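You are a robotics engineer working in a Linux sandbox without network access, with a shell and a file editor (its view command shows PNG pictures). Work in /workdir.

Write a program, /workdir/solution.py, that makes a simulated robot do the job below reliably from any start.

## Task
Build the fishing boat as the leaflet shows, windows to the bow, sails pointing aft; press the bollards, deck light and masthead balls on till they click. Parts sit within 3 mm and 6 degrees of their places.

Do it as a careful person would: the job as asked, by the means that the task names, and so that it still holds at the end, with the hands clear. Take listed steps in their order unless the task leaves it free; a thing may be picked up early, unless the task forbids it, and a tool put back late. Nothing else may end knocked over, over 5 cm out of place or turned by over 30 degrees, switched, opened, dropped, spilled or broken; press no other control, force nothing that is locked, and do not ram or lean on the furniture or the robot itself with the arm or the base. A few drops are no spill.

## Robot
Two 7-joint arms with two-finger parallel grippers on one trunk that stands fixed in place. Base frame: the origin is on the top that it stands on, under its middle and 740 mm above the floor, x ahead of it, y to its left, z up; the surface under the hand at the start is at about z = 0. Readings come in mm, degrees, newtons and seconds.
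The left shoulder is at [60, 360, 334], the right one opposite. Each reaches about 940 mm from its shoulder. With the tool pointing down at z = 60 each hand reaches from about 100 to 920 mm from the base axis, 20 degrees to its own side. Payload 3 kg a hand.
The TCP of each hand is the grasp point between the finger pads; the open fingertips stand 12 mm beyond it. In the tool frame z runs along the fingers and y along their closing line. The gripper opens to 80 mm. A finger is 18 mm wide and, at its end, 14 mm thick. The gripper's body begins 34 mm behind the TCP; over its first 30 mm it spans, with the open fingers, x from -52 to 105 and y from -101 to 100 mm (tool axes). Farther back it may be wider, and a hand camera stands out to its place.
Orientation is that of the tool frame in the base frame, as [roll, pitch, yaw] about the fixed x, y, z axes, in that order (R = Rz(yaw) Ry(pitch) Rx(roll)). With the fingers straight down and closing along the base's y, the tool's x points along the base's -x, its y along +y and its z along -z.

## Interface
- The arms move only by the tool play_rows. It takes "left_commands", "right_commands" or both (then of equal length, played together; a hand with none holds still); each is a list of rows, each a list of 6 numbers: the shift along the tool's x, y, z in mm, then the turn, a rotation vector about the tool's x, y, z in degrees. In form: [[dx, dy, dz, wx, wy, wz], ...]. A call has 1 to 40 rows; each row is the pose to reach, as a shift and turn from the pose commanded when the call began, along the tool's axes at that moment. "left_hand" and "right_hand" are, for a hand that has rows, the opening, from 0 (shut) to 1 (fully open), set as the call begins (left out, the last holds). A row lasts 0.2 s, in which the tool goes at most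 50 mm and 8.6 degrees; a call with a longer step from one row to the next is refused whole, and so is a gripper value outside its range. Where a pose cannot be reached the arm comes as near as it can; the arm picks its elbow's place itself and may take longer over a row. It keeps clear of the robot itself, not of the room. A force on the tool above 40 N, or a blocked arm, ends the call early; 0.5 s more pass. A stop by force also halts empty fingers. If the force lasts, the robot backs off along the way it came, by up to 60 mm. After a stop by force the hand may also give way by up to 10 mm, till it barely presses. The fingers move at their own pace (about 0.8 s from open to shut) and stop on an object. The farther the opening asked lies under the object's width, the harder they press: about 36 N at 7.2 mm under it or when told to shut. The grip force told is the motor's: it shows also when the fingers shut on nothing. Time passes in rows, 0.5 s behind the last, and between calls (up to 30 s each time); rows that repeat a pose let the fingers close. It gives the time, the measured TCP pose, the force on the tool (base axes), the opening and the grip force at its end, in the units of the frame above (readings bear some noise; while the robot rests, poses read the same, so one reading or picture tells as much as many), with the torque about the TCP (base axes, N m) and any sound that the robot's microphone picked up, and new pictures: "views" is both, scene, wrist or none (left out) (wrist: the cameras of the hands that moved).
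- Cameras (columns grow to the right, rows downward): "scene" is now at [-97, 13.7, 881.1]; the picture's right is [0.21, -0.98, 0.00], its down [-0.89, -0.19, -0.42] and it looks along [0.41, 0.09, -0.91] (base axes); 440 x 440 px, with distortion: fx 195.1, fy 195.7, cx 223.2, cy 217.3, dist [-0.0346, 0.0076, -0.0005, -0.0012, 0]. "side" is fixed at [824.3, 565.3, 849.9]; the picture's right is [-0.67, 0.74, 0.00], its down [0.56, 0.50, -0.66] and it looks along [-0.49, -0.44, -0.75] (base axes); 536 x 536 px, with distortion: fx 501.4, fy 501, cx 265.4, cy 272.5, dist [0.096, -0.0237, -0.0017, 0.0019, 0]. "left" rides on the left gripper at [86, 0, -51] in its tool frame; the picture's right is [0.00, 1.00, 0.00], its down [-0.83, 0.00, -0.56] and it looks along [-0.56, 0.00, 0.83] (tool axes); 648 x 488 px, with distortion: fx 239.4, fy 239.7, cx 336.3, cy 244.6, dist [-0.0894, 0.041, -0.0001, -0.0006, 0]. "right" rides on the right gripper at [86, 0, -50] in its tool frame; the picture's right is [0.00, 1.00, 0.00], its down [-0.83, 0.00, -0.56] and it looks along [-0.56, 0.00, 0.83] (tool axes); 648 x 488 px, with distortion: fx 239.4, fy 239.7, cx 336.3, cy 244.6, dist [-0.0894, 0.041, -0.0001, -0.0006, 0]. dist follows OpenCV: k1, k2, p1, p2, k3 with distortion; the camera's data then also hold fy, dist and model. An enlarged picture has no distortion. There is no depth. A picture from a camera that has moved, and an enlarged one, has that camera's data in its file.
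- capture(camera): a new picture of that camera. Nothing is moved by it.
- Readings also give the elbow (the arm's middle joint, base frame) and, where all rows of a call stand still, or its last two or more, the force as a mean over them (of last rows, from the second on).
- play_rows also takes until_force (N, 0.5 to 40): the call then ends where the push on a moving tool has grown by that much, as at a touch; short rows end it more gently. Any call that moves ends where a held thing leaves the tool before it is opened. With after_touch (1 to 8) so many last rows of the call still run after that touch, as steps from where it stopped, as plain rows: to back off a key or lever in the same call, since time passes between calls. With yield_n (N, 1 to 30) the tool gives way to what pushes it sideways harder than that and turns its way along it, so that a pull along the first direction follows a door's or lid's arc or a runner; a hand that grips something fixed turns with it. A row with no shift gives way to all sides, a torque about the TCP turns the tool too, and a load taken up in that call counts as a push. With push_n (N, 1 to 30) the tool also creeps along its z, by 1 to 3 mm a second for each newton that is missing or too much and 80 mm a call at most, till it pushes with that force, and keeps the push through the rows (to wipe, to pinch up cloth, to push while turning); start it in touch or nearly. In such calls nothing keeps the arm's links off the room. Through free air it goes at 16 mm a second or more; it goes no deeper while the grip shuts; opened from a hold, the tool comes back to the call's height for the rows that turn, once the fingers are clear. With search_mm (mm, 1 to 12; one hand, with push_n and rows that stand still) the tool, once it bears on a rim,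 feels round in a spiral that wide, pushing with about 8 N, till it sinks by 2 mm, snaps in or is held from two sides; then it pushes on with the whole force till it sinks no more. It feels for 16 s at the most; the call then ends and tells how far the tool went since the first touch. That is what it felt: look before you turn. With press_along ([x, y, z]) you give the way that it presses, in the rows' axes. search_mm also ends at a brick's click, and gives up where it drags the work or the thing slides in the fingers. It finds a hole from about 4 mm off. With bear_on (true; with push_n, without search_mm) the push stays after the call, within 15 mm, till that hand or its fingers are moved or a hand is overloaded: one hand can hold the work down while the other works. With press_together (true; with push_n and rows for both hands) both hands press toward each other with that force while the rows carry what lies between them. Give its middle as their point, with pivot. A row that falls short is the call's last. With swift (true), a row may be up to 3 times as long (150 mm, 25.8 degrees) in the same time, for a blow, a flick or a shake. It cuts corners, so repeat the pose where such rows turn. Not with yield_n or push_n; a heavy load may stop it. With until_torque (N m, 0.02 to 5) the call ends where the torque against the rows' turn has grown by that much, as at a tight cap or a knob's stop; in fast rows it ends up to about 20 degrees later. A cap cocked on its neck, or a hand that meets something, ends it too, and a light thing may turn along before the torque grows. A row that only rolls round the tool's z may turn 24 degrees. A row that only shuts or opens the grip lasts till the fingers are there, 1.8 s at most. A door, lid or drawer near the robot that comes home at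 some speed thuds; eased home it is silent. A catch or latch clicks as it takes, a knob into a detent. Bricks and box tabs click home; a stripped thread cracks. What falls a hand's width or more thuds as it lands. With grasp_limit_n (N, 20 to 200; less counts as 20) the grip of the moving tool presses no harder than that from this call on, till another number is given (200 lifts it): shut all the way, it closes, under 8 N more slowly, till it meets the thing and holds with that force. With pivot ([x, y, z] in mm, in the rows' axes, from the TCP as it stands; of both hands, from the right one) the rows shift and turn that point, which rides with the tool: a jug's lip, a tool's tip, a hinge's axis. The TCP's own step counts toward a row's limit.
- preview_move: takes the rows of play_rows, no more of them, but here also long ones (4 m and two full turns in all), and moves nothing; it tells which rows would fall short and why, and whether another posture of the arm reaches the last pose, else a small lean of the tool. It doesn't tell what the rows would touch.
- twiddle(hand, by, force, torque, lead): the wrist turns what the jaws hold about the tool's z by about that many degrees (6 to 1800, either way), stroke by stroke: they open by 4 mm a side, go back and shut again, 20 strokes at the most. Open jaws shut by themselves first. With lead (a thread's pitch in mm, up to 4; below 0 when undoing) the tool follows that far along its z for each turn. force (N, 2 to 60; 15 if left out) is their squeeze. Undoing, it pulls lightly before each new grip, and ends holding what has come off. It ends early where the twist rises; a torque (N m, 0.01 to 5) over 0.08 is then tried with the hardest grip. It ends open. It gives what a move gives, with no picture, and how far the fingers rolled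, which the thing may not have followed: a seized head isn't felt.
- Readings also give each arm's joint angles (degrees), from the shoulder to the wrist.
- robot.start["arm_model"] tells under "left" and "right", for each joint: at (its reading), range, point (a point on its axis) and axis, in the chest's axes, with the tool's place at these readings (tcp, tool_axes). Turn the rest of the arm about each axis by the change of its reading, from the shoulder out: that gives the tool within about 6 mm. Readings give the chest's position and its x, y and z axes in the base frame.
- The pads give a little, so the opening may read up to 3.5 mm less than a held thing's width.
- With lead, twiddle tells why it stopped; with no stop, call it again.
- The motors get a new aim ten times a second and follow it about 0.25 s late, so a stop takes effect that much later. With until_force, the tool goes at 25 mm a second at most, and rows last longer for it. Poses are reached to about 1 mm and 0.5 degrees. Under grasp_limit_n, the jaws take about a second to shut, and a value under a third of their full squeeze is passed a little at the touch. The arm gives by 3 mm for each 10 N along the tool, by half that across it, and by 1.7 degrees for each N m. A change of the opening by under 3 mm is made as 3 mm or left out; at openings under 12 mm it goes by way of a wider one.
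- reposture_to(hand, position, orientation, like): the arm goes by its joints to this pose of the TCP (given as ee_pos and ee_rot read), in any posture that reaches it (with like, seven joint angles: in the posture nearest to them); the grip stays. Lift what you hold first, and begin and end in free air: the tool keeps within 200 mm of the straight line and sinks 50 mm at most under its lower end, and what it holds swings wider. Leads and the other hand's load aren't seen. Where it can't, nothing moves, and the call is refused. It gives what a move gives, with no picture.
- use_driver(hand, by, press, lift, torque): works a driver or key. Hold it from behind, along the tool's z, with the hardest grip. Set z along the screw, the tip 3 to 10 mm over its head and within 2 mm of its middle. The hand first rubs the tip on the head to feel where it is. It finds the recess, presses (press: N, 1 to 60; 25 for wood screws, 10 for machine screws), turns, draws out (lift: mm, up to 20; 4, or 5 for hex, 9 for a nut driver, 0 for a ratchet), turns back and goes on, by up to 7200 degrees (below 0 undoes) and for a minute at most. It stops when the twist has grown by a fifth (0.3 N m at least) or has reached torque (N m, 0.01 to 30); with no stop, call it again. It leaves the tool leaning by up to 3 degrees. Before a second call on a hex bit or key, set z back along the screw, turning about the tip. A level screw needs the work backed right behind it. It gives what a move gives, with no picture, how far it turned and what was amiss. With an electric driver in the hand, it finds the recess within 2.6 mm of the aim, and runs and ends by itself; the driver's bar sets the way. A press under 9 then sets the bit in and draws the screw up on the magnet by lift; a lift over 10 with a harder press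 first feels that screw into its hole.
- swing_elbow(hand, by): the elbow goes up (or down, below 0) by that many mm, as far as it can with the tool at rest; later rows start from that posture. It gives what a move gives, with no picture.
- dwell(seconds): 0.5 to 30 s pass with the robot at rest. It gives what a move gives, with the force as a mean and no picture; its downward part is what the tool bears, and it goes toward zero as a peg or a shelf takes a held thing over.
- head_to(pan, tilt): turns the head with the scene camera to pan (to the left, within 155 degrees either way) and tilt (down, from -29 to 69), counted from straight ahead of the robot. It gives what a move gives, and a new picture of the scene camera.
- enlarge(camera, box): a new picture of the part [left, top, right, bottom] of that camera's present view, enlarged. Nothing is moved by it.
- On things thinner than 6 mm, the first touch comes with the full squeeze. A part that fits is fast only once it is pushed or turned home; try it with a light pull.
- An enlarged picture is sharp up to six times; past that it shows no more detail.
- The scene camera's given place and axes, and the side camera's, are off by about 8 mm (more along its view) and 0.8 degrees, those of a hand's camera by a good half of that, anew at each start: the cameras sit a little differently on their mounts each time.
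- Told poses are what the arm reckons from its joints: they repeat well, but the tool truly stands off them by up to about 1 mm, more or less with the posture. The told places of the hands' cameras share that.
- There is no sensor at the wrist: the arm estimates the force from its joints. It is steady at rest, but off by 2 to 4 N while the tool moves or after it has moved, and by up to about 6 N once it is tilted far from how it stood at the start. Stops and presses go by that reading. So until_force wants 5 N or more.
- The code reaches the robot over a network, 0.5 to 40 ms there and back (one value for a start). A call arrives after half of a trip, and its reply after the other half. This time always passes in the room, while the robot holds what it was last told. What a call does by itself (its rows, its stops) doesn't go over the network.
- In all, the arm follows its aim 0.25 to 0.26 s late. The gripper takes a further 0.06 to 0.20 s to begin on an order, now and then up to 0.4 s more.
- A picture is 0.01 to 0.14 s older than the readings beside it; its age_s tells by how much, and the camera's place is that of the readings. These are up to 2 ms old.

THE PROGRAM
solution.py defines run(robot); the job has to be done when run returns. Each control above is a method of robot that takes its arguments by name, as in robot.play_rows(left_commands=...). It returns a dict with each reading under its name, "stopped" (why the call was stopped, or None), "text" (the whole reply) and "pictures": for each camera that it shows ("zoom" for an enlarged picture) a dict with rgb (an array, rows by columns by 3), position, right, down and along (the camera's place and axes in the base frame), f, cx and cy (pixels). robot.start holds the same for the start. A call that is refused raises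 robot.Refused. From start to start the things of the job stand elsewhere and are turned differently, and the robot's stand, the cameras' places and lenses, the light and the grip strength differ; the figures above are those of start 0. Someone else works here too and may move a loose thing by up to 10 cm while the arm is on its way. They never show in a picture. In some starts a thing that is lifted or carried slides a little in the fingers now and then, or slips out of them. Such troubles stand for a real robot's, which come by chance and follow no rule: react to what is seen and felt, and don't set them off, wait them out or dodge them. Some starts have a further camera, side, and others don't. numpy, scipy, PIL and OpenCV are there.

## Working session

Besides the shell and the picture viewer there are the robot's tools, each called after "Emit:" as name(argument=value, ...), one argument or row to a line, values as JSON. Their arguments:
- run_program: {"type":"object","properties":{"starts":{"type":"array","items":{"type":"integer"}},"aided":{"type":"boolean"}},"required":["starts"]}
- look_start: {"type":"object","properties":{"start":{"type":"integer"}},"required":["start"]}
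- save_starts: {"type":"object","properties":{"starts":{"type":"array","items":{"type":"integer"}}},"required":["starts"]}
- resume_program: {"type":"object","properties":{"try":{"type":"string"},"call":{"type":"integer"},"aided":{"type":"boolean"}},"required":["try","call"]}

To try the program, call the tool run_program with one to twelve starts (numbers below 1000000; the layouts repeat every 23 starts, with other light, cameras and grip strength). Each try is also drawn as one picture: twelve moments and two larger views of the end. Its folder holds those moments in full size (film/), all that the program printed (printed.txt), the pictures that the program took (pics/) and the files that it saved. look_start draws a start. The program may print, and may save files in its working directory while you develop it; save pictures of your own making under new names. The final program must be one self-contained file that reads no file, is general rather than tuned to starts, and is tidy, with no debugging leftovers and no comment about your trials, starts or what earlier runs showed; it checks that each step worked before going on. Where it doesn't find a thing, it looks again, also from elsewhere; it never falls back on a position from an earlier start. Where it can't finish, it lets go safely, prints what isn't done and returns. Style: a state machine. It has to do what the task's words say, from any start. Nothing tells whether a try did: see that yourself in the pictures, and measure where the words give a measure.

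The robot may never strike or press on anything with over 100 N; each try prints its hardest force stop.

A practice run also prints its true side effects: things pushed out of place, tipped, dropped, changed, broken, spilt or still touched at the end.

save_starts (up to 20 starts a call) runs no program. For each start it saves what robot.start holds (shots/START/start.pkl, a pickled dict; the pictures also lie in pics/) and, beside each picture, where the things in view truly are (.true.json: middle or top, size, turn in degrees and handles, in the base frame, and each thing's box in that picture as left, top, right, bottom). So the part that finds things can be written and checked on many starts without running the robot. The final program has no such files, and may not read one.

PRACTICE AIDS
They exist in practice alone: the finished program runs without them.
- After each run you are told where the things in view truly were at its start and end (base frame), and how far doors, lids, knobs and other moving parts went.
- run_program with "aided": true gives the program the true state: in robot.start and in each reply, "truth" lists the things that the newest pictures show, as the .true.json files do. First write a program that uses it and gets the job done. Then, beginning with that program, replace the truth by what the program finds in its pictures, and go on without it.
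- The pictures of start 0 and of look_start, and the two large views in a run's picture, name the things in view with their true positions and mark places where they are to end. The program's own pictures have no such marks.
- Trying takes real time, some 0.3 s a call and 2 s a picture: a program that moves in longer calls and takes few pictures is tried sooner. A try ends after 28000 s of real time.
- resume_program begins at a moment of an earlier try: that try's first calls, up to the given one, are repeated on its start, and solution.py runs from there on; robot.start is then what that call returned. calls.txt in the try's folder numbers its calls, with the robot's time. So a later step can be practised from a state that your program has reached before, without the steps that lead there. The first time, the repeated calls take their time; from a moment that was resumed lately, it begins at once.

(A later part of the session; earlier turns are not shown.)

```bash
cd /workdir && cat src/c_vision.py
```

```text
# ---------------------------------------------------------------- fitting shapes to pictures

FAINT_EDGE = 0.02
TABLE_GREEN = np.array([108.0, 126.0, 100.0])
# Ranges of hue (degrees), saturation and brightness, in a picture balanced so that the table has the colour above.
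PALETTE = {
    "table": [(58, 142, 0.08, 0.37, 0.12, 0.8)],
    "red": [(345, 11, 0.45, 1, 0.12, 1)],
    "orange": [(11, 29, 0.55, 1, 0.12, 1)],
    "gold": [(31, 60, 0.5, 1, 0.1, 1)],
    "wood": [(12, 50, 0.25, 1, 0.08, 1)],
    "moss": [(106, 145, 0.3, 1, 0.06, 0.55)],
    "green": [(112, 145, 0.42, 1, 0.1, 1)],
    "teal": [(150, 195, 0.35, 1, 0.06, 1)],
    "blue": [(200, 250, 0.4, 1, 0.08, 1)],
    "white": [(160, 58, 0, 0.36, 0.3, 1), (0, 359.9, 0, 0.08, 0.3, 1)],
    "black": [(0, 359.9, 0, 1, 0, 0.11), (160, 58, 0, 0.3, 0, 0.38), (0, 359.9, 0, 0.1, 0, 0.38)],
}


class View:
    """One picture with its camera. `told` is the camera's pose as reported, `pose` as calibrated."""

    def __init__(self, picture, correction=np.eye(4)):
        self.rgb = np.ascontiguousarray(picture["rgb"])
        self.size = np.array(self.rgb.shape[1::-1])
        axes = np.array([picture["right"], picture["down"], picture["along"]], float).T
        self.told = frame(picture["position"], rotation=Rotation.from_matrix(axes).as_matrix())
        self.pose = self.told @ correction
        self.focal = np.array([picture["f"], picture.get("fy", picture["f"])], float)
        self.centre = np.array([picture["cx"], picture["cy"]], float) - 0.5
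        self.dist = np.array(picture.get("dist", np.zeros(5)), float)
        self.robot = []         # (shape, pose) of the robot's own parts, which hide things
        self.screens = []       # the same for the things that may stand in front of a shape being fitted
        self.tool = None        # the pose of the hand that carries the camera
        self.green = TABLE_GREEN
        self._hsv, self._masks, self._tensors = None, {}, {}

    def balance(self, green):
        """Takes the picture's colour cast from the table, whose colour in it is about `green`."""
        some = self.rgb[::3, ::3].reshape(-1, 3)
        alike = some[np.ptp(np.log((some + 1.0) / green), axis=1) < 0.1]
        self.green = np.median(alike, 0) if len(alike) > 0.1 * len(some) else green
        even = cv2.GaussianBlur(self.rgb, (0, 0), 0.7) * (TABLE_GREEN / self.green / 255)
        self._hsv, self._masks = cv2.cvtColor(even.astype(np.float32), cv2.COLOR_RGB2HSV), {}
        return self

    def mask(self, *colours):
        """Which pixels have one of these colours."""
        hue, saturation, brightness = self._hsv[..., 0], self._hsv[..., 1], np.minimum(self._hsv[..., 2], 1)
        for colour in set(colours) - set(self._masks):
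            self._masks[colour] = np.any([
                ((hue - first) % 360 <= (last - first) % 360) & (saturation >= pale) & (saturation <= rich)
                & (brightness >= dark) & (brightness <= light)
                for first, last, pale, rich, dark, light in PALETTE[colour]], 0)
        return np.any([self._masks[colour] for colour in colours], 0)

    @property
    def eye(self):
        return self.pose[:3, 3]

    def pixels(self, points):
        """Pixels of points given in the camera's axes."""
        flat = points[..., :2] / np.maximum(points[..., 2:], 1e-3)
        return flat * self._bulge(flat) * self.focal + self.centre

    def _bulge(self, flat):
        r2 = np.minimum(np.sum(flat ** 2, -1, keepdims=True), 5.0)
        return 1 + r2 * (self.dist[0] + r2 * (self.dist[1] + r2 * self.dist[4]))

    def project(self, points):
        """Pixels of points given in the base frame."""
        return self.pixels(carry(inverse(self.pose), points))

    def rays(self, pixels):
        """Base-frame directions of pixels."""
        seen = flat = (np.asarray(pixels, float) - self.centre) / self.focal
        for _ in range(8):
            flat = seen / self._bulge(flat)
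        return np.concatenate([flat, np.ones_like(flat[..., :1])], -1) @ self.pose[:3, :3].T

    def ground(self, pixels, z=0.0):
        """Where the rays through the pixels come down to the height z; far away where they don't."""
        rays = self.rays(pixels)
        return self.eye + rays * (z - self.eye[2]) / np.minimum(rays[..., 2:], -1e-3)

    def within(self, pixels, border=0):
        return np.all((pixels >= border) & (pixels <= self.size - 1 - border), -1)

    def frames(self, points, border=0):
        """Which base-frame points lie in the picture."""
        return self.within(self.project(points), border) & ((points - self.eye) @ self.pose[:3, 2] > 20)

    def shows(self, points, screens=(), margin=0.0):
        """Which base-frame points lie in the picture, hidden neither by the robot nor by those screens."""
        shown = self.frames(points, 3)
        shown[shown] = ~screened(self.eye, points[shown], [*self.robot, *screens], margin)
        return shown

    def sample(self, image, points):
        """An image's values at base-frame points; a point outside the picture gets that of the border."""
        pixels = np.clip(self.project(points).round(), 0, self.size - 1).astype(int)
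        return image[pixels[..., 1], pixels[..., 0]]

    def contrast(self, pixels, normals, blur):
        """How sharply the colour changes across the given lines, less how much it changes along them."""
        if blur not in self._tensors:
            tones = cv2.GaussianBlur(np.log(self.rgb.astype(np.float32) + 40), (0, 0), blur)
            gx, gy = (cv2.Sobel(tones, cv2.CV_32F, *d, scale=blur / 8) for d in ((1, 0), (0, 1)))
            self._tensors[blur] = np.dstack([(gx * gx).sum(2), (gx * gy).sum(2), (gy * gy).sum(2)])
        t = cv2.remap(self._tensors[blur], pixels.astype(np.float32), None, cv2.INTER_LINEAR)
        nx, ny = normals[:, :1], normals[:, 1:]
        across = t[..., 0] * nx * nx + 2 * t[..., 1] * nx * ny + t[..., 2] * ny * ny
        return np.sqrt(np.maximum(across - 2 * (t[..., 0] + t[..., 2] - across), 0))


class Sight:
    """The visible edge points of a shape in one view. `relative` is the shape's pose in the camera's axes."""

    def __init__(self, view, shape, relative, limit=1200):
        eye = inverse(relative)[:3, 3]
        chosen = shape.outline(eye)
        seen = carry(relative, shape.points[chosen])
        chosen = chosen[(seen[:, 2] > 20) & view.within(view.pixels(seen), 4)]
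        chosen = chosen[::1 + len(chosen) // limit]
        chosen = chosen[~shape.hides(eye, shape.points[chosen])]
        placed = carry(view.pose @ relative, shape.points[chosen])
        self.view = view
        self.chosen = chosen[~screened(view.eye, placed, view.robot + view.screens, 0.4)]
        self.points = shape.points[self.chosen]
        self.pixels = self.at(relative)
        along = unit(view.pixels(carry(relative, self.points + 0.1 * shape.tangents[self.chosen])) - self.pixels)
        self.normals = along[:, ::-1] * [1, -1]

    def at(self, relative):
        return self.view.pixels(carry(relative, self.points))

    def edges(self, width):
        """For each point: how far along its normal the best edge lies, and how clear that edge is (0 to 1)."""
        offsets = span(width + 1, 0.5)
        probes = self.pixels[:, None] + offsets[:, None] * self.normals[:, None]
        strength = self.view.contrast(probes, self.normals, 1.0)
        left, mid, right = strength[:, :-2], strength[:, 1:-1], strength[:, 2:]
        clear = mid ** 2 / (mid ** 2 + FAINT_EDGE ** 2) * ((mid > left) & (mid >= right))
        best = np.argmax(clear * np.sqrt(np.sqrt(mid)) * np.exp(-(offsets[1:-1] / width) ** 2), 1)
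        left, mid, right, clear = (a[np.arange(len(best)), best] for a in (left, mid, right, clear))
        between = np.clip(0.25 * (left - right) / np.minimum(left - 2 * mid + right, -1e-9), -0.5, 0.5)
        return offsets[1:-1][best] + between, clear


def sweep(view, shape, colours, poses, reach, allowed=None):
    """Slides each pose over the table to where its silhouette has the colours and its surroundings have not.

    allowed(points) tells which points count. Returns (score, pose) for each, the best first. A score of 1 is a perfect match.
    """
    cell = min(shape.radius / 22, (shape.high - shape.low).min() / 6)
    middle = carry(poses[0], shape.middle)

    def cast(points):
        """Along the rays to the level of the middle, in cells from it."""
        rays = points.reshape(-1, 3) - view.eye
        return (view.eye + rays * (middle[2] - view.eye[2]) / np.minimum(rays[:, 2:], -1) - middle)[:, :2] / cell

    half = min(int(max(np.abs(cast(carry(pose, shape.corners))).max() for pose in poses)) + 6, 120)
    far = math.ceil(reach / cell)
    steps = span(half + far, 1) * cell
    points = middle + grid(steps, steps, [0.0])
    coloured = view.sample(view.mask(*colours), points) & (allowed(points) if allowed else True)
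    coloured[coloured] = view.shows(points[coloured], view.screens)
    image = coloured.reshape(len(steps), -1)
    found = []
    for pose in poses:
        inside = np.zeros((2 * half + 1, 2 * half + 1), np.uint8)
        for rings in shape.solids:
            corners = np.round(8 * (cast(carry(pose, rings))[:, ::-1] + half)).astype(np.int32)
            cv2.fillConvexPoly(inside, cv2.convexHull(corners), 1, shift=3)
        around = cv2.dilate(inside, cv2.getStructuringElement(cv2.MORPH_ELLIPSE, (9, 9))) - inside
        template = inside / max(inside.sum(), 1) - around / max(around.sum(), 1)
        scores = cv2.matchTemplate(image.astype(np.float32), template.astype(np.float32), cv2.TM_CCORR)
        best = np.array(np.unravel_index(scores.argmax(), scores.shape))
        found.append((float(scores.max()), shifted(pose, [*((best - far) * cell), 0])))
    return sorted(found, key=lambda match: -match[0])


def search(view, shape, poses, shifts, odds=1.0):
    """The pose, out of `poses` each moved by each of `shifts`, whose edges match the picture best.

    odds: by how much to weigh the match of each pose (rows) and shift (columns).
    """
    scores, to_camera = np.zeros((len(poses), len(shifts))), inverse(view.pose)
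    for k, pose in enumerate(poses):
        sight = Sight(view, shape, to_camera @ pose, 400)
        if len(sight.points) >= 10:
            probes = view.pixels(carry(to_camera @ pose, sight.points)[:, None] + shifts @ to_camera[:3, :3].T)
            strength = view.contrast(probes, sight.normals, 2.0)
            scores[k] = (strength / (strength + 3 * FAINT_EDGE)).sum(0) / (len(sight.points) + 10)
    best, shift = np.unravel_index(np.argmax((scores + 1e-6) * odds), scores.shape)
    return shifted(poses[best], shifts[shift]) if scores.any() else poses[len(poses) // 2]


def fit(pairs, relatives, spread, widths=(8, 5, 3, 2, 2), start=None):
    """Adjusts parameters until shapes lie on the pictures' edges.

    pairs: (view, shape); relatives(x): each shape's pose in its camera's axes; spread: how far from zero each
    parameter is expected. Returns the parameters and the share of edge points that were found in place.
    """
    spread = np.asarray(spread, float)
    x = np.zeros(len(spread)) if start is None else np.array(start, float)
    share = 0.0
    for width in widths:
        sights = [Sight(view, shape, relative) for (view, shape), relative in zip(pairs, relatives(x))]
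        used = [k for k, sight in enumerate(sights) if len(sight.points)]
        if sum(len(sight.points) for sight in sights) < 12:
            return x, 0.0
        offset, clear = (np.concatenate(c) for c in zip(*(sights[k].edges(width) for k in used)))

        def moved(y):
            poses = relatives(y)
            return np.concatenate([np.sum((sights[k].at(poses[k]) - sights[k].pixels) * sights[k].normals, 1)
                                   for k in used])

        slope = np.stack([moved(x + step) / 0.01 for step in 0.01 * np.eye(len(x))], 1)
        change = np.zeros(len(x))
        for _ in range(5):
            miss = offset - slope @ change
            weight = 0.05 * clear / (1 + (miss / (0.4 * width)) ** 2) ** 2
            change = np.linalg.solve((slope.T * weight) @ slope + np.diag(spread ** -2),
                                     (slope.T * weight) @ offset - x / spread ** 2)
        x = x + change
        share = float(np.mean((np.abs(offset - slope @ change) < 1.3) * clear))
    return x, share


def refine(views, shape, pose, spread, widths=(8, 5, 3, 2, 2), about=(0, 0, 0)):
    """Fits a shape's pose to the views; spread: shift along, and turn about, the base axes at `about`."""
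    pivot = frame(carry(pose, about))

    def moved(x):
        return pivot @ nudge(x) @ inverse(pivot) @ pose

    x, share = fit([(view, shape) for view in views],
                   lambda y: [inverse(view.pose) @ moved(y) for view in views],
                   np.maximum(spread, 1e-3), widths)
    return moved(x), share
```

```bash
cd /workdir && cat dev/c5.py; sed -n 430,456p runs/030_start13/log.txt | cut -c1-200; python3 dev/c5.py 30_13 "cabin roof" 287 296
```

```text
# c5.py RUN "name" call... : crops with that part drawn as believed after the look
exec(open('/workdir/dev/ev.py').read())
ims=[]
for k in A:
    if '_' in k: run=k; continue
    if not k.isdigit(): name=k; continue
    L=looks(run); i=next(i for i,e in enumerate(L) if e['call']>=int(k)); e=L[i]; b,h,v=stage(e); P=b.by[name].pose; restore(b.world,L[min(i+1,len(L)-1)]); p=b.by[name]
    P=p.pose if p.pose is not None and 'old' not in G else P; v.screens=b.world.screens([p])
    im=draw(v,[(p.shape,P)] if P is not None else [],1); im=cv2.resize(im,(400,300)); cv2.putText(im,f"{run} {e['call']} {e['caller'][-3]}",(3,14),0,.5,(255,255,0),1); ims.append(im)
sheet(ims,3 if len(ims)>4 else 2)
   [283] r rows7 [  0.4  -0.3 -75.    0.    0.    0. ]  -> [481.6, -190.4, 87.7] F [0.9, -0.3, 0.5] w 53.2 0.1 
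[283] == plan cabin roof t=362
[283]   transfer: right cost 4.3 (pick 3.9 place 0.4) w58/70 grip [ 0.   0.  13.6] tilt 0 slant 0/0 q [ 23.  13.  -1. 146.   1.  21. -69.] -> [ 58.  -2.   3. 145.   0.  36. -29.] z 134 idle 0 0.1s
[283] == approach cabin roof t=362
[283]   find: right 1 legs p1.0 to [ 23.  13.  -1. 146.   1.  21. -69.] tcp [ 480. -190.   89.] 0.0s
   [285] r rows1 [0. 0. 0. 0. 0. 0.] right_hand=0.88 -> [479.9, -189.9, 88.6] F [0.4, -1.5, -0.5] w 70.2 0.0 
[286]   track: rack True (437.24 353.79 0.00 | yaw -101.5 lean 0.0) 0.1s
[287]   examine: cabin roof (479.73 -190.25 0.00 | yaw 90.2 lean 0.0) cover 0.86 share 0.64 0.1s
[287]   find_again: (479.73 -190.25 0.00 | yaw 90.2 lean 0.0) 0.1s
[287] == take cabin roof t=366
   [288] r rows4 [ 0.3  0.6 40.   0.  -0.2 -0.2] until_force=10 -> [479.2, -190.3, 48.5] F [1.1, -1.6, 1.3] w 70.2 0.1 
[289]   triangulate: 2 (479.78 -190.59 0.59 | yaw 90.2 lean 0.0) [0.38, -0.49, 48.25]
   [290] r rows7 [ 0.3 -0.5 34.6  0.1  0.2 -0.2] until_force=10 -> [479.8, -190.3, 14.2] F [1.4, -1.5, -0.1] w 70.2 0.0 
[291]   triangulate: 3 (479.78 -190.53 0.45 | yaw 90.2 lean 0.0) [0.3, 0.13, 14.03]
   [292] r rows1 [0. 0. 0. 0. 0. 0.] right_hand=0.0 -> [479.5, -190.2, 14.0] F [1.4, -1.0, -0.3] w 57.6 28.3 
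   [293] r rows7 [  0.3   0.  -74.6   0.    0.    0. ]  -> [479.3, -190.8, 88.8] F [0.7, -0.8, -0.4] w 25.3 0.1 stopped in row 7 (right hand): the held thing left the tool; the commanded pose is now t
[293] BLOCKED a part slipped out of the right hand
[293] == recover cabin roof t=374
[293] == search cabin roof t=374
[293]   next_target: [ 460. -170.    0.] missing ['cabin roof'] 0.0s
[293]   find: right 1 legs p1.0 to [ 29. -16.   1. 148. -24.  44. -93.] tcp [ 457. -168.  269.] 0.0s
[295]   track: hull True (284.90 -8.46 0.87 | yaw -90.3 lean 0.0) 0.1s
[295]   track: rack True (437.24 353.79 0.00 | yaw -101.5 lean 0.0) 0.1s
[295]   track: leaflet True (556.95 116.86 0.00 | yaw 1.0 lean 0.0) 0.0s
[296]   examine: cabin roof (478.84 -192.56 15.00 | yaw 91.2 lean 180.0) cover 0.87 share 0.78 0.1s
[296]   examine: red side lamp (500.72 -175.54 -0.00 | yaw 0.0 lean 0.0) cover 0.42 share 0.29 0.0s
[296]   ringed: 0.98 0.0s
```

View /workdir/v/a.png

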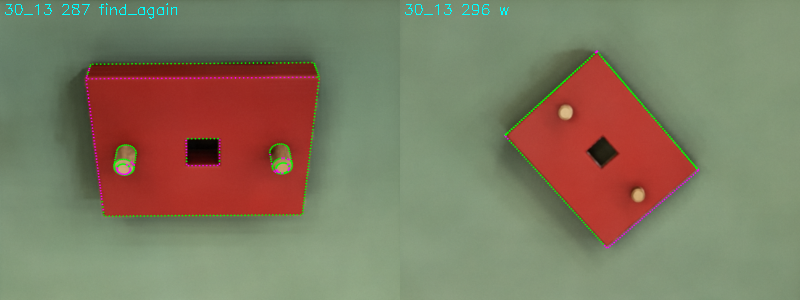

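```bash
cd /workdir && cat src/head.py && cat > /tmp/e1.py <<'EOF'
import sys; sys.path.insert(0,'dev'); from ed import *
J,I,D,G,H='src/j_builder.py','src/i_scout.py','src/d_kit.py','src/g_plan.py','src/h_hand.py'
# attempts per step
sub(J,"        self.attempts = 0           # at the present step\n","        self.attempts = Counter()   # at each step, since the last one was done\n        self.rounds = 0             # how often the head has looked round\n")
sub(J,"""                self.attempts += 1
                state = state if self.attempts <= ATTEMPTS else State.GIVE_UP
""","""                self.attempts[self.step] += 1
                state = state if self.attempts[self.step] <= ATTEMPTS else State.GIVE_UP
""")
sub(J,"            self.attempts += ATTEMPTS // 4\n","            self.attempts[self.step] += ATTEMPTS // 4\n")
sub(J,"            self.attempts += ATTEMPTS // 5\n","            self.attempts[step] += ATTEMPTS // 5\n")
sub(J,"""        self.attempts, self.put_off = 0, set()
        self.world.forget_refusals()
        return State.PLAN
""","""        self.attempts, self.put_off = Counter(), set()
        self.world.forget_refusals()
        return State.PLAN if self.todo else State.FINISH
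""")
sub(J,"""        if not self.todo:
            return State.FINISH
        if self.hand and self.hand.load:""","""        if self.hand and self.hand.load:""")
# parking varies from look to look
sub(J,"""    def park(self, hand, posture=None):
        for rest in self.planner.rests(hand.arm) if posture is None else [posture]:
""","""    def park(self, hand, rests=None):
        for rest in self.planner.rests(hand.arm) if rests is None else rests:
""")
sub(J,"            self.park(other, idle)\n","            self.park(other, [idle])\n")
sub(J,'''        """With the arms out of the way, the head finds the hull, the rack and the leaflet."""
        for hand in self.hands.values():
            self.park(hand)
''','''        """With the arms out of the way, in another place each time, the head finds the hull, rack and leaflet."""
        self.rounds += 1
        for hand in self.hands.values():
            self.park(hand, np.roll(self.planner.rests(hand.arm), 3 - 3 * self.rounds, 0))
''')
# the rack is seen from near by before any plan
sub(J,'''        """Looks at one more piece of the table, till every part has been found."""
        if all(part.pose is not None for part in self.world.parts.values()):
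            if self.world.unknown:
''','''        """Looks at one more piece of the table, till every part has been found and the rack seen from near by."""
        if all(part.pose is not None for part in self.world.parts.values()):
            hand = not self.world.rack.evidence and self.go_and_look(self.world.rack.pose[:3, 3], 350)
            if hand and not self.scout.scan(hand):
                return State.LOOK_ROUND
            if self.world.unknown:
''')
sub(I,"""            thing.put(sighting.pose)
        world.rack.put(""","""            thing.put(sighting.pose)
            thing.evidence = 0.0
        world.rack.put(""")
# ends that look alike
sub(D,"    flip: tuple = (0, 0, 180)       # the turn about its middle that swaps those ends\n","    flip: tuple = ()                # the turn about its middle that swaps its ends, if their outlines are alike\n")
sub(D,"    tokens: tuple = ()              # spots of another colour that tell its ends apart: (middle, outward normal)\n","")
sub(D,"if their outlines are alike\n","if their outlines are alike\n    tokens: tuple = ()              # spots of another colour that tell those ends apart: (middle, outward normal)\n")
sub(D,"                tokens=[((x, 0, 20), UP) for x in (-9, 0, 9)], flip=UPENDED)","                flip=UPENDED, tokens=[((x, 0, 20), UP) for x in (-9, 0, 9)])")
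sub(D,"grippable=(0, 22), ways=(STANDS, LIES))","grippable=(0, 22), ways=(STANDS, LIES), flip=UPENDED)")
sub(D,"(20, 25), (0, 26), ways=BOX_WAYS)","(20, 25), (0, 26), ways=BOX_WAYS, flip=UPENDED)")
sub(D,"ways=(*BOX_WAYS, ON_STARBOARD, ON_STERN),","ways=(*BOX_WAYS, ON_STARBOARD, ON_STERN), flip=(0, 0, 180),")
sub(D,"(9,), (0, 8), ways=(STANDS, UPENDED))","(9,), (0, 8), ways=(STANDS, UPENDED),\n            flip=UPENDED, tokens=[((0, y, 14), UP) for y in (20.5, -20.5)])")
sub(D,"grippable=(0, 16), ways=(STANDS, LIES))","grippable=(0, 16), ways=(STANDS, LIES), flip=UPENDED)")
sub(I,'''    if not part.kind.tokens:
        return pose
    normal = part.kind.tokens[0][1]
    known = 0 if part.pose is None else 0.1 * (pose[:3, :3] @ normal) @ (part.pose[:3, :3] @ normal)
''','''    if not part.kind.flip:
        return pose
    ends = 2 * (part.kind.flip == UPENDED)
    known = 0 if part.pose is None else 0.1 * round(pose[:3, ends] @ part.pose[:3, ends])
''')
sub(I,"grid(*[(-2, 2)] * 3)","grid(*[(-1.3, 1.3)] * 3)")
EOF
python3 /tmp/e1.py; grep -n "attempts" src/*.py dev/tail.py
```

```text
"""Builds the toy fishing boat with two arms.

Every part is a small solid model. The hand cameras find the parts by colour, and measure them by fitting the
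models' edges to the pictures. A planner picks hand, grip and postures that keep clear of everything seen. A state
machine (Builder) takes the parts in the leaflet's order and checks each one before it goes on.
Units: mm, degrees, newtons. Poses are 4x4 matrices in the robot's base frame.
"""

import contextlib
import enum
import functools
import itertools
import math
from dataclasses import dataclass

import cv2
import numpy as np
from scipy import ndimage
from scipy.optimize import least_squares
from scipy.sparse.csgraph import dijkstra
from scipy.spatial.transform import Rotation
src/j_builder.py:49:        self.attempts = Counter()   # at each step, since the last one was done
src/j_builder.py:67:                self.attempts[self.step] += 1
src/j_builder.py:68:                state = state if self.attempts[self.step] <= ATTEMPTS else State.GIVE_UP
src/j_builder.py:173:            self.attempts[self.step] += ATTEMPTS // 4
src/j_builder.py:219:            self.attempts[step] += ATTEMPTS // 5
src/j_builder.py:485:        self.attempts, self.put_off = Counter(), set()
```

```bash
cd /workdir && cat > /tmp/e2.py <<'EOF'
import sys; sys.path.insert(0,'dev'); from ed import *
J,I,D,G,H='src/j_builder.py','src/i_scout.py','src/d_kit.py','src/g_plan.py','src/h_hand.py'
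sub('src/head.py',"from dataclasses import dataclass\n","from collections import Counter\nfrom dataclasses import dataclass\n")
between(J,"    def search(self):","    def miss(self",'''    def next_target(self):
        """The point of the table where a missing part is likeliest to be."""
        spots = [(point, 25.0) for point, radius in self.scout.spots(self.overview) if radius < 65 and not self.hints]
        target = self.scout.next_target([*self.hints, *spots, (self.world.hull.pose[:3, 3], 300.0)])
        if target is None:
            self.scout.start_over()
            self.scout.tumbled |= {part.kind for part in self.world.parts.values() if part.pose is None}
            self.attempts[self.step] += ATTEMPTS // 4
            raise Trouble("a part is nowhere to be seen")
        return target

    def search(self):
        """Looks at one more piece of the table, till the rack has been seen from near by and every part is found."""
        if self.world.complete and not self.unconfirmed:
            if self.world.unknown:
                self.scout.map_clutter()
            self.hints = []
            return State.PLAN
        hand = self.go_and_look(self.unconfirmed.pop().pose[:3, 3] if self.unconfirmed else self.next_target(), 350)
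        if hand and not self.scout.scan(hand):
            return State.LOOK_ROUND
        return State.SEARCH

''')
sub(J,"        self.world.unknown = min(self.world.unknown, 110.0)\n","        self.world.unknown = min(self.world.unknown, 110.0)\n        self.unconfirmed = [self.world.rack]\n")
sub(J,"        self.overview = None        # the head's picture of the table\n","        self.overview = None        # the head's picture of the table\n        self.unconfirmed = []       # what the head has found there, and a hand's camera is still to look at\n")
sub(J,"""            return State.CARRY
        if self.world.parts[self.step].parent is self.world.hull""","""            return State.CARRY
        if not self.world.complete:
            return State.SEARCH
        if self.world.parts[self.step].parent is self.world.hull""")
sub('src/f_world.py',"    def things(self, skip=()):","""    @property
    def complete(self):
        \"\"\"Whether the place of every part is known.\"\"\"
        return all(part.pose is not None for part in self.parts.values())

    def things(self, skip=()):""")
# set-aside fallback: the grip as it was taken
sub(H,"        self.grip = None                # the tool's pose in that part's axes\n","        self.grip = None                # the tool's pose in that part's axes\n        self.first_grip = None          # the same, before the part could sag or slide\n")
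sub(H,"        self.grip = hold[\"grip\"] @ nudge(astray * [1, 0, 1, 0, 1, 0])\n","        self.grip = self.first_grip = hold[\"grip\"] @ nudge(astray * [1, 0, 1, 0, 1, 0])\n")
between(J,"    def replan_place(self, choices):","    def free_spots(self):",'''    def replan_place(self, choices):
        """Finds a new way to put the part down as it sits in the fingers, or else lets the table undo its sag."""
        hand, transfer = self.hand, self.transfer
        idles = [transfer.idle, *self.planner.idles(hand.arm)]
        for grip, targets in [*((hand.grip, targets) for targets in choices), (hand.first_grip, self.free_spots())]:
            transfer.hold["grip"] = grip
            for drop, idle in itertools.product((0, 2, 4, 8, 12) if targets.aside else (0, 2, 4), idles):
                place = self.planner.placing(hand.arm, self.part, transfer.hold, targets.raised(drop), idle)
                if place:
                    hand.grip, transfer.targets, transfer.place, transfer.idle = grip, targets.raised(drop), place, idle
                    return
        self.world.forget_refusals()
        raise Trouble("no way to put the part down")

''')
sub(J,"""        self.go(transfer.place, transfer.idle)
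        self.scout.measure_grip(self.hand)
""","""        self.go(transfer.place, transfer.idle)
        if transfer.targets.aside and self.setbacks:
            return State.SET_ASIDE
        self.scout.measure_grip(self.hand)
""")
# the turned hop for sails
between(G,"    def seats(self, step):","    def free_spots(self",'''    def seats(self, step):
        """The targets on the boat for a step. A sail may first go on its mast turned, to be taken anew from there."""
        turns_ = likenesses(step.kind)
        detours = np.zeros(len(turns_))
        if step.kind.swivels and self.world.parts[step].parent is not self.world.hull:
            turns_, detours = [frame(yaw=yaw) for yaw in (0, 50, -50, 100, -100, 150, -150)], [0, *[DETOUR] * 6]
        early = np.repeat(np.array(step.early, float), len(turns_))
        poses = np.tile(self.world.hull.pose @ frame(step.seat) @ turns_, (len(step.early), 1, 1))
        return Targets(raised(poses, early), early / 12 + np.tile(detours, len(step.early)),
                       np.maximum(step.slide + HOVER - early, 50))

''')
sub(G,"ROUGH_LEAN = 0.35 ","DETOUR = 15.0           # the cost of having to take a part a second time\nROUGH_LEAN = 0.35 ")
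sub(G,"    def ahead(self, todo, step):",'''    def fitting(self, step):
        """The cheapest transfer that puts a step's part on the boat, in its place or fit to be set straight."""
        part, targets, hull = self.world.parts[step], self.seats(step), self.world.hull
        while True:
            transfer = self.transfer(part, targets)
            if transfer is None or targets.costs[transfer.place.index] < DETOUR:
                return transfer
            turned = targets.poses[transfer.place.index]
            with self.world.supposing({part: (turned, hull)}):
                if self.fitting(step):
                    return transfer
            targets.costs[targets.poses[:, :3, 0] @ turned[:3, 0] > 0.99] = np.inf

    def ahead(self, todo, step):''')
sub(G,"                if self.transfer(part, self.seats(step)):\n                    return transfer\n","                if self.fitting(step):\n                    return transfer\n")
sub(G,"            if self.transfer(part, self.seats(step)):\n                return False","            if self.fitting(step):\n                return False")
sub(J,"        transfer = planner.transfer(part, planner.seats(self.step))\n","        transfer = planner.fitting(self.step)\n")
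EOF
python3 /tmp/e2.py; python3 build.py dev/tail.py dev/opt.py; time python3 dev/p2.py v sail 30_18 | cut -c1-220
```

```text
30_18 orange sail    right cost 9.9 (pick 5.3 place 3.1) w16/28 grip [-0.  0. 86.] tilt 0 slant 0/0 q [ 26.  65.  70.  83. -62.  75.   2.] -> [  73.    2.   -3.  119.    0.   59. -172.] z 187 idle 0 1.3s 2 1 3 0.7s
30_18 white sail     right cost 29.8 (pick 12.7 place 17.1) w16/28 grip [ 2.8  1.1 74.6] tilt 50 slant 50/50 q [62. 50. 15. 79. 59. 32. 81.] -> [ 72.  -9. -10. 135.  20.  99.  23.] z 172 idle 0 6.6s 1 2 2 0.5s
30_18 total 9s
real	0m9.993s
user	0m9.787s
sys	0m0.211s
```

```bash
cd /workdir && for r in 029 030; do for d in runs/${r}_start*; do awk -v d=${d#runs/} '/== /{st=$3" "$4" "$5} /measure_fitted/ && st ~ /sail|mast t/ {print d, st, $0}' $d/log.txt; done; done | sed 's/measure_fitted://' | awk '{c=0; for(i=1;i<=NF;i++){if($i=="cover")c=$(i+1); if($i=="share")s=$(i+1)} if(c<0.7||s<0.5)print}' | cut -c1-150 | head -70
```

```text
029_start1 check white sail [574]    1 cover 0.49 share 0.51 off [-0.07, 0.53, 0.03] [-0.9, -0.1, 1.4] 0.6s
029_start4 check orange sail [656]    1 cover 0.66 share 0.22 off [-0.06, -0.27, -0.01] [0.6, -0.0, 0.0] 0.7s
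029_start6 check white sail [647]    1 cover 0.71 share 0.36 off [-0.12, -0.34, -0.01] [0.4, -0.1, -0.0] 0.6s
029_start7 check orange sail [749]    1 cover 0.71 share 0.36 off [-0.21, 0.04, 0.01] [-0.1, -0.2, 0.2] 0.5s
029_start7 check white sail [879]    1 cover 0.19 share 0.21 off [-0.75, -2.34, -0.07] [3.4, -1.1, 0.7] 0.6s
029_start7 check white sail [884]    2 cover 0.17 share 0.14 off [-0.72, -2.2, -0.1] [3.3, -1.1, -0.3] 0.7s
029_start7 search white sail [887]    1 cover 0.27 share 0.25 off [-0.07, -0.11, -0.02] [-0.0, 0.0, 0.9] 0.5s
029_start7 search white sail [888]    1 cover 0.00 share 0.02 off [95.6, -35.01, -84.99] [0.0, 0.0, -0.0] 0.5s
029_start7 search white sail [897]    1 cover 0.53 share 0.26 off [0.29, 0.41, -0.02] [-0.3, 0.2, 0.3] 0.5s
029_start7 search white sail [908]    1 cover 0.33 share 0.25 off [0.02, 0.02, 0.03] [-0.0, 0.0, -0.4] 0.6s
029_start7 search white sail [909]    1 cover 0.00 share 0.06 off [95.6, -35.01, -85.0] [0.0, 0.0, 0.1] 0.6s
029_start7 search white sail [935]    1 cover 0.53 share 0.14 off [-0.0, -0.08, -0.01] [0.1, 0.0, 0.0] 0.4s
029_start7 search white sail [940]    1 cover 0.00 share 0.04 off [95.59, -34.98, -85.0] [-0.0, -0.0, -0.1] 0.4s
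029_start7 search white sail [944]    1 cover 0.00 share 0.04 off [95.61, -35.02, -85.01] [0.0, 0.0, -0.0] 0.4s
029_start7 search white sail [948]    1 cover 0.00 share 0.21 off [95.41, -35.0, -75.86] [0.0, 0.0, 2.7] 0.4s
029_start7 search white sail [955]    1 cover 0.00 share 0.08 off [95.61, -35.01, -85.01] [0.0, 0.0, 0.1] 0.4s
029_start7 search white sail [959]    1 cover 0.33 share 0.22 off [0.0, 0.02, 0.01] [-0.0, 0.0, -0.1] 0.4s
029_start7 search white sail [960]    1 cover 0.01 share 0.11 off [95.59, -35.03, -84.98] [0.0, 0.0, -0.0] 0.4s
029_start7 search white sail [969]    1 cover 0.43 share 0.50 off [0.31, 0.13, 0.06] [-0.3, -0.1, -161.4] 0.4s
029_start7 search white sail [974]    1 cover 0.00 share 0.10 off [95.6, -35.02, -85.0] [0.0, 0.0, 0.3] 0.4s
029_start7 search white sail [977]    1 cover 0.32 share 0.24 off [-0.0, 0.02, 0.01] [-0.0, -0.0, 0.1] 0.4s
029_start7 search white sail [978]    1 cover 0.00 share 0.04 off [95.59, -34.99, -84.99] [-0.0, -0.0, -0.2] 0.5s
029_start7 search white sail [982]    1 cover 0.33 share 0.52 off [0.07, 0.15, 0.0] [-0.1, 0.0, -0.1] 0.4s
029_start7 search white sail [987]    1 cover 0.00 share 0.08 off [95.59, -34.99, -85.0] [-0.0, -0.0, 0.1] 0.4s
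029_start7 search white sail [992]    1 cover 0.00 share 0.08 off [95.6, -35.02, -85.0] [0.0, 0.0, -0.3] 0.4s
029_start7 search white sail [996]    1 cover 0.00 share 0.06 off [95.6, -34.99, -85.0] [-0.0, -0.0, -0.1] 0.4s
029_start7 search white sail [1001]    1 cover 0.15 share 0.20 off [-0.0, -0.02, -0.0] [-0.0, -0.0, 0.2] 0.4s
029_start7 search white sail [1011]    1 cover 0.22 share 0.08 off [0.04, 0.03, -0.03] [-0.0, 0.0, -0.5] 0.4s
029_start7 search white sail [1057]    1 cover 0.48 share 0.13 off [0.0, -0.09, -0.01] [0.1, -0.0, 0.4] 0.4s
029_start7 search white sail [1068]    1 cover 0.27 share 0.25 off [0.04, -0.1, 0.01] [0.1, 0.0, 0.0] 0.4s
029_start7 search white sail [1069]    1 cover 0.00 share 0.03 off [95.61, -35.0, -85.0] [0.0, 0.0, 0.1] 0.4s
029_start7 search white sail [1075]    1 cover 0.53 share 0.28 off [-0.0, 0.1, 0.0] [-0.1, -0.0, 0.2] 0.4s
029_start7 search white sail [1098]    1 cover 0.17 share 0.26 off [-0.0, 0.0, 0.0] [-0.0, -0.0, -0.0] 0.4s
029_start7 search white sail [1116]    1 cover 0.00 share 0.08 off [95.61, -35.01, -85.0] [0.0, 0.0, 0.2] 0.4s
029_start7 search white sail [1119]    1 cover 0.29 share 0.27 off [-0.01, 0.08, -0.0] [-0.2, -0.0, 0.4] 0.5s
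029_start7 search white sail [1120]    1 cover 0.00 share 0.07 off [95.59, -34.97, -85.0] [-0.0, -0.0, -0.2] 0.4s
029_start7 search white sail [1124]    1 cover 0.22 share 0.37 off [0.0, -0.04, -0.03] [0.1, -0.1, 0.2] 0.4s
029_start7 search white sail [1131]    1 cover 0.00 share 0.05 off [95.6, -35.01, -85.0] [0.0, -0.0, 0.1] 0.4s
029_start7 search white sail [1143]    1 cover 0.27 share 0.38 off [0.03, -0.06, 0.0] [0.0, 0.0, -0.3] 0.4s
029_start7 search white sail [1144]    1 cover 0.00 share 0.03 off [95.61, -35.0, -85.01] [-0.0, 0.0, 0.1] 0.4s
029_start7 search white sail [1149]    1 cover 0.00 share 0.09 off [95.62, -35.0, -85.0] [0.0, 0.0, 0.1] 0.4s
029_start7 search white sail [1155]    1 cover 0.28 share 0.22 off [0.01, -0.04, 0.01] [0.1, 0.0, -0.1] 0.4s
029_start7 search white sail [1159]    1 cover 0.00 share 0.08 off [95.59, -35.02, -85.01] [0.0, -0.0, 0.2] 0.4s
029_start7 search white sail [1164]    1 cover 0.00 share 0.10 off [95.55, -34.97, -84.99] [0.0, -0.0, -0.3] 0.4s
029_start7 search white sail [1167]    1 cover 0.33 share 0.25 off [-0.0, 0.03, 0.0] [-0.0, -0.0, 0.5] 0.5s
029_start7 search white sail [1168]    1 cover 0.01 share 0.14 off [95.61, -35.05, -85.0] [0.0, 0.0, 0.0] 0.4s
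029_start7 search white sail [1172]    1 cover 0.00 share 0.07 off [95.6, -34.98, -84.99] [0.0, -0.0, -0.2] 0.4s
029_start7 search white sail [1181]    1 cover 0.07 share 0.05 off [-0.0, -0.03, 0.07] [0.0, 0.0, 0.7] 0.4s
029_start7 search white sail [1182]    1 cover 0.00 share 0.05 off [95.58, -35.0, -84.98] [0.0, 0.0, 0.1] 0.4s
029_start7 search white sail [1211]    1 cover 0.00 share 0.08 off [95.62, -34.97, -84.99] [-0.0, 0.0, -0.1] 0.4s
029_start7 search white sail [1224]    1 cover 0.00 share 0.08 off [95.63, -34.99, -84.99] [-0.0, 0.0, 0.0] 0.4s
029_start7 search white sail [1229]    1 cover 0.43 share 0.25 off [0.02, 0.02, 1.51] [-0.0, 0.0, -152.7] 0.5s
029_start7 search white sail [1234]    1 cover 0.31 share 0.36 off [-0.29, -0.32, 0.01] [0.3, -0.2, -0.1] 0.4s
029_start7 search white sail [1239]    1 cover 0.21 share 0.26 off [0.02, -0.07, -0.02] [0.1, 0.0, 0.1] 0.5s
029_start7 search white sail [1240]    1 cover 0.00 share 0.10 off [95.59, -34.98, -84.99] [-0.0, -0.0, 0.0] 0.5s
029_start7 search white sail [1247]    1 cover 0.29 share 0.23 off [0.0, 0.01, 0.01] [-0.0, 0.0, -0.2] 0.4s
029_start7 search white sail [1248]    1 cover 0.00 share 0.09 off [95.59, -35.01, -85.0] [0.0, -0.0, -0.4] 0.4s
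029_start7 search white sail [1253]    1 cover 0.20 share 0.23 off [-0.03, -0.01, 0.01] [0.0, -0.0, -0.0] 0.4s
029_start7 search white sail [1262]    1 cover 0.48 share 0.20 off [-0.0, 0.06, 0.01] [0.0, -0.0, -0.7] 0.4s
029_start7 search white sail [1265]    1 cover 0.29 share 0.28 off [-0.0, 0.05, 0.02] [-0.0, 0.0, -0.9] 0.4s
029_start7 search white sail [1266]    1 cover 0.00 share 0.06 off [95.59, -34.99, -85.0] [0.0, -0.0, 0.1] 0.4s
029_start7 search white sail [1269]    1 cover 0.01 share 0.15 off [95.56, -34.93, -84.93] [-0.1, -0.1, -0.0] 0.4s
029_start7 search white sail [1278]    1 cover 0.28 share 0.25 off [0.02, -0.09, -0.02] [0.1, 0.0, 0.4] 0.4s
029_start7 search white sail [1279]    1 cover 0.00 share 0.07 off [95.61, -34.98, -85.0] [-0.0, -0.0, -0.1] 0.4s
029_start7 search white sail [1282]    1 cover 0.51 share 0.30 off [-0.04, -0.14, 0.01] [0.1, -0.0, -0.0] 0.4s
029_start7 search white sail [1290]    1 cover 0.00 share 0.03 off [95.59, -35.0, -84.99] [-0.0, -0.0, 0.1] 0.4s
029_start7 search white sail [1297]    1 cover 0.00 share 0.10 off [95.57, -34.98, -85.0] [-0.0, -0.0, -0.2] 0.4s
029_start7 search white sail [1306]    1 cover 0.21 share 0.24 off [-0.06, 0.01, 10.52] [-0.0, -0.1, 53.9] 0.4s
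029_start7 search white sail [1313]    1 cover 0.13 share 0.20 off [0.0, -0.05, -0.03] [0.0, -0.0, 0.6] 0.5s
029_start7 search white sail [1317]    1 cover 0.25 share 0.23 off [0.0, 0.14, 0.01] [-0.1, -0.0, -0.9] 0.4s
```

```bash
cd /workdir && cat > dev/m1.py <<'EOF'
# m1.py RUNS... : measure_fitted for masts and sails against the truth
exec(open('/workdir/dev/ev.py').read())
def true_of(run,call,name):
    best=None
    for c in calls_of(run):
        if isinstance(c[3],dict):
            for t in c[3].get('truth') or []:
                if t['name']==name: best=t
        if c[0]>=call: break
    return best
def cases(rs):
    for run in rs:
        L=looks(run); n=0
        for i,e in enumerate(L):
            if 'close_view' not in e['caller']: continue
            who=next((c for c in ('inspect','look_from_abeam','look_at_pegs') if c==e['caller'][-3]),None)
            if not who: continue
            if who=='look_at_pegs':
                n+=1
                if n>12: continue
            name=e.get('part') if who!='look_at_pegs' else e['step']
            if name and ('sail' in name or name.endswith('mast')): yield run,i,e,who,name
if __name__=='__main__':
    ims=[]; S=collections.Counter()
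    for run,i,e,who,name in cases(runs(*A)):
        step=next(s for s in STEPS if s.name==name); views=[]
        if who=='look_from_abeam':
            e0=next(x for x in looks(run)[i::-1] if x['caller'][-3]=='inspect'); b,h,v=stage(e0); v.screens=b.world.screens([b.by[name]]); views=[v]
        b,h,v=stage(e); W=b.world; part=b.by[name]
        if part.pose is None: continue
        v.screens=W.screens([part,*W.clutter]); views.append(v)
        home=W.seat(step) if part.parent is W.hull else W.rack.pose@frame(step.racked)
        t=true_of(run,e['call'],name)
        if t is None: continue
        T=np.array(t['centre']); P=home@frame(yaw=t['yaw']-yaw_of(home)); there=np.linalg.norm(carry(P,part.shape.middle)-T)<8 and t.get('tilt',0)<8
        t0=time.time(); r=b.scout.measure_fitted(views,step,home); dt=time.time()-t0
        dy=wrap(yaw_of(part.pose)-t['yaw']) if 'sail' in name else 0; dp=np.linalg.norm(carry(part.pose,part.shape.middle)-T)
        ok=(r.credible and r.share>=.45) if who=='look_at_pegs' else (r.cover>.25 and r.share>.3)
        good=ok==there and (not there or (abs(dy)<3.5 and dp<3.5))
        S[who,bool(there),bool(good)]+=1
        if not good and (who!='inspect' or 'all' in os.environ):
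            _print(run,e['call'],name,who[:9],'there' if there else 'gone','c %.2f s %.2f'%(r.cover,r.share),'dyaw %.1f dp %.1f tilt %s'%(dy,dp,t.get('tilt')),'%.1fs'%dt)
            ims.append(crop(v,part.shape,[part.pose],260,f"{run} {e['call']}"))
    _print(dict(S))
    if ims: sheet(ims[:20],5)
EOF
sed -i 's/^import sys,io;/import sys,io,os,collections;/' dev/ev.py; time python3 dev/m1.py 29 30 2>&1 | tail -40
```

```text
30_12 583 orange sail look_at_p there c 0.90 s 0.40 dyaw 0.1 dp 2.1 tilt 2 0.5s
30_19 564 orange sail look_from there c 0.93 s 0.45 dyaw 0.4 dp 4.0 tilt 2 0.8s
30_19 583 white sail look_at_p there c 0.24 s 0.49 dyaw 0.4 dp 1.1 tilt 2 0.5s
30_19 588 white sail look_at_p there c 0.30 s 0.50 dyaw 0.6 dp 0.9 tilt 2 0.5s
30_19 623 white sail look_from there c 0.78 s 0.20 dyaw 2.7 dp 3.2 tilt 2 0.6s
30_19 626 white sail look_at_p there c 0.82 s 0.27 dyaw 2.1 dp 3.2 tilt 2 0.5s
30_19 632 white sail look_at_p there c 0.69 s 0.18 dyaw 2.1 dp 3.1 tilt 2 0.5s
30_19 636 white sail look_at_p there c 0.86 s 0.26 dyaw 1.5 dp 2.9 tilt 2 0.5s
30_19 649 white sail look_at_p there c 0.94 s 0.45 dyaw -2.8 dp 1.2 tilt 2 0.5s
30_19 844 white sail look_from there c 0.87 s 0.30 dyaw 1.3 dp 5.9 tilt 2 0.7s
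30_20 579 white sail look_at_p there c 0.79 s 0.45 dyaw -0.4 dp 2.5 tilt 1 0.5s
30_22 551 orange sail look_at_p there c 0.82 s 0.11 dyaw -3.7 dp 4.7 tilt 2 0.5s
30_22 555 orange sail look_at_p there c 0.82 s 0.19 dyaw -3.8 dp 4.8 tilt 2 0.5s
30_22 560 orange sail look_at_p there c 0.91 s 0.29 dyaw -2.3 dp 4.1 tilt 2 0.5s
30_22 566 orange sail look_at_p there c 0.89 s 0.20 dyaw -2.8 dp 4.0 tilt 2 0.5s
30_22 573 orange sail look_at_p there c 0.82 s 0.09 dyaw -3.6 dp 4.6 tilt 2 0.5s
30_22 592 orange sail look_at_p there c 0.71 s 0.13 dyaw -3.6 dp 4.5 tilt 2 0.5s
30_22 597 orange sail look_at_p there c 0.90 s 0.28 dyaw -4.0 dp 4.7 tilt 2 0.5s
{('inspect', True, True): 23, ('inspect', True, False): 6, ('look_from_abeam', True, True): 10, ('inspect', False, True): 1, ('look_from_abeam', False, True): 1, ('look_at_pegs', False, True): 32, ('look_at_pegs', True, False): 15, ('look_at_pegs', True, True): 4, ('look_from_abeam', True, False): 3}
real	1m7.150s
user	1m22.921s
sys	0m1.038s
```

View /workdir/v/a.png

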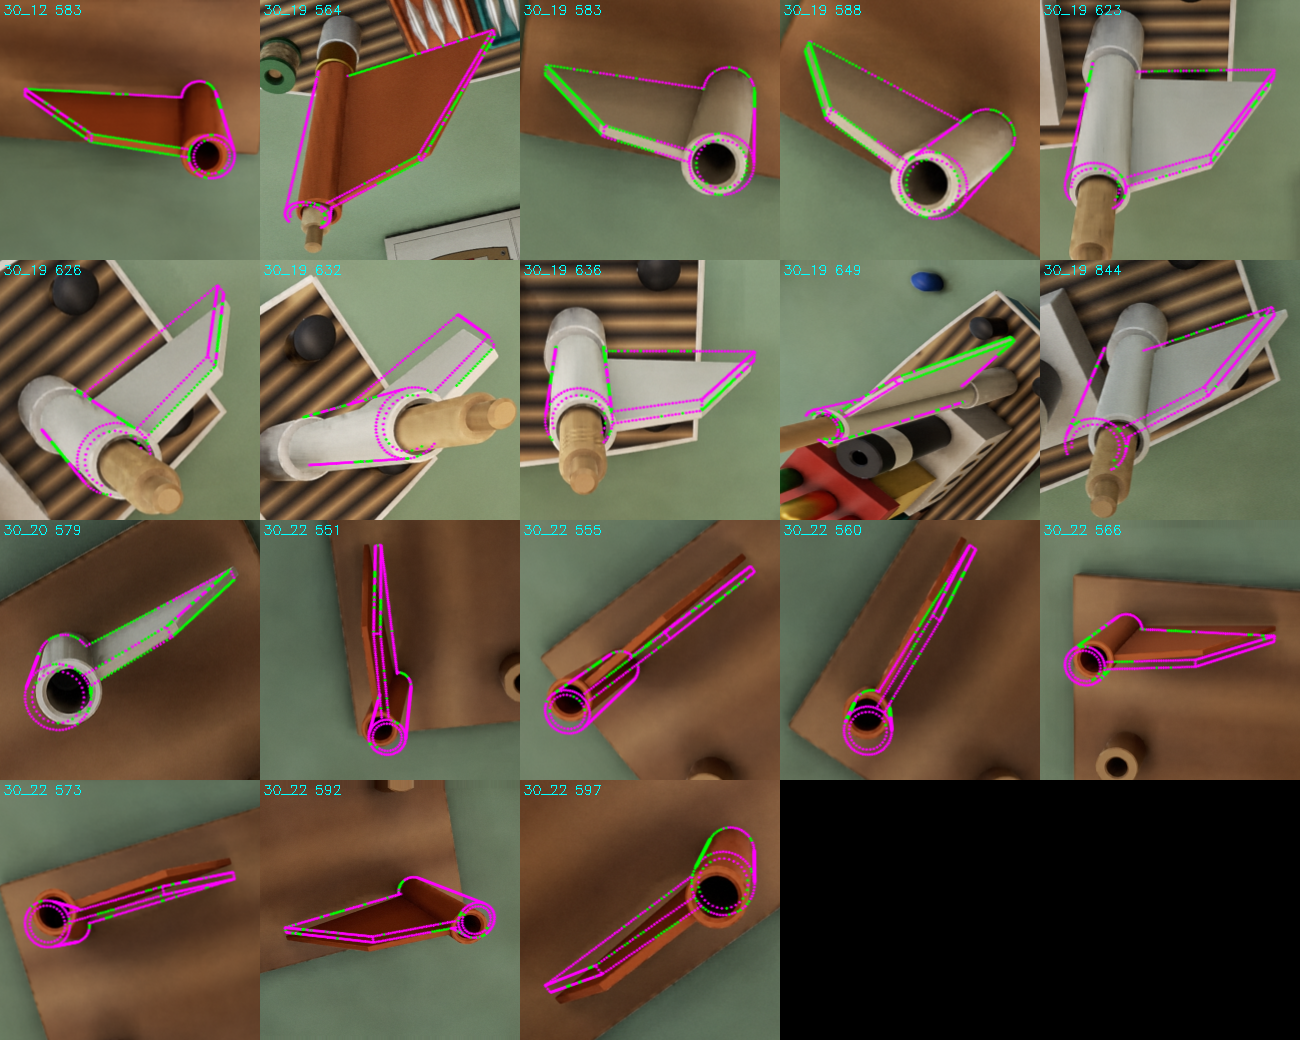

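```bash
cd /workdir && cat > /tmp/n.py <<'EOF'
exec(open('/workdir/dev/ev.py').read())
_print({t['name'] for c in calls_of('30_19') if isinstance(c[3],dict) for t in c[3].get('truth') or []})
_print([ (r,len(looks(r))) for r in runs('29')])
_print(collections.Counter((e.get('part'),e['caller'][-3]) for e in looks('29_1') if e['caller'][-3] in('inspect','look_from_abeam')))
EOF
python3 /tmp/n.py
```

```text
{'white sail', 'mast', 'wheelhouse', 'deck light', 'deckhouse', 'mast collar', 'smokestack', 'cabin roof', 'orange fish load', 'orange sail', 'red side lamp', 'winch drum', 'bollard', 'boat hull', 'green side lamp', 'teal fish load'}
[('29_0', 87), ('29_1', 242), ('29_11', 231), ('29_2', 302), ('29_21', 239), ('29_3', 154), ('29_4', 261), ('29_5', 187), ('29_6', 258), ('29_7', 728), ('29_8', 278), ('29_9', 234)]
Counter({('wheelhouse', 'inspect'): 2, ('wheelhouse', 'look_from_abeam'): 2, ('winch drum', 'inspect'): 1, ('orange fish load', 'inspect'): 1, ('teal fish load', 'inspect'): 1, ('deckhouse', 'inspect'): 1, ('smokestack', 'inspect'): 1, ('cabin roof', 'inspect'): 1, ('red side lamp', 'inspect'): 1, ('green side lamp', 'inspect'): 1, ('fore mast', 'inspect'): 1, ('aft mast', 'inspect'): 1, ('mast collar', 'inspect'): 1, ('orange sail', 'inspect'): 1, ('white sail', 'inspect'): 1})
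```

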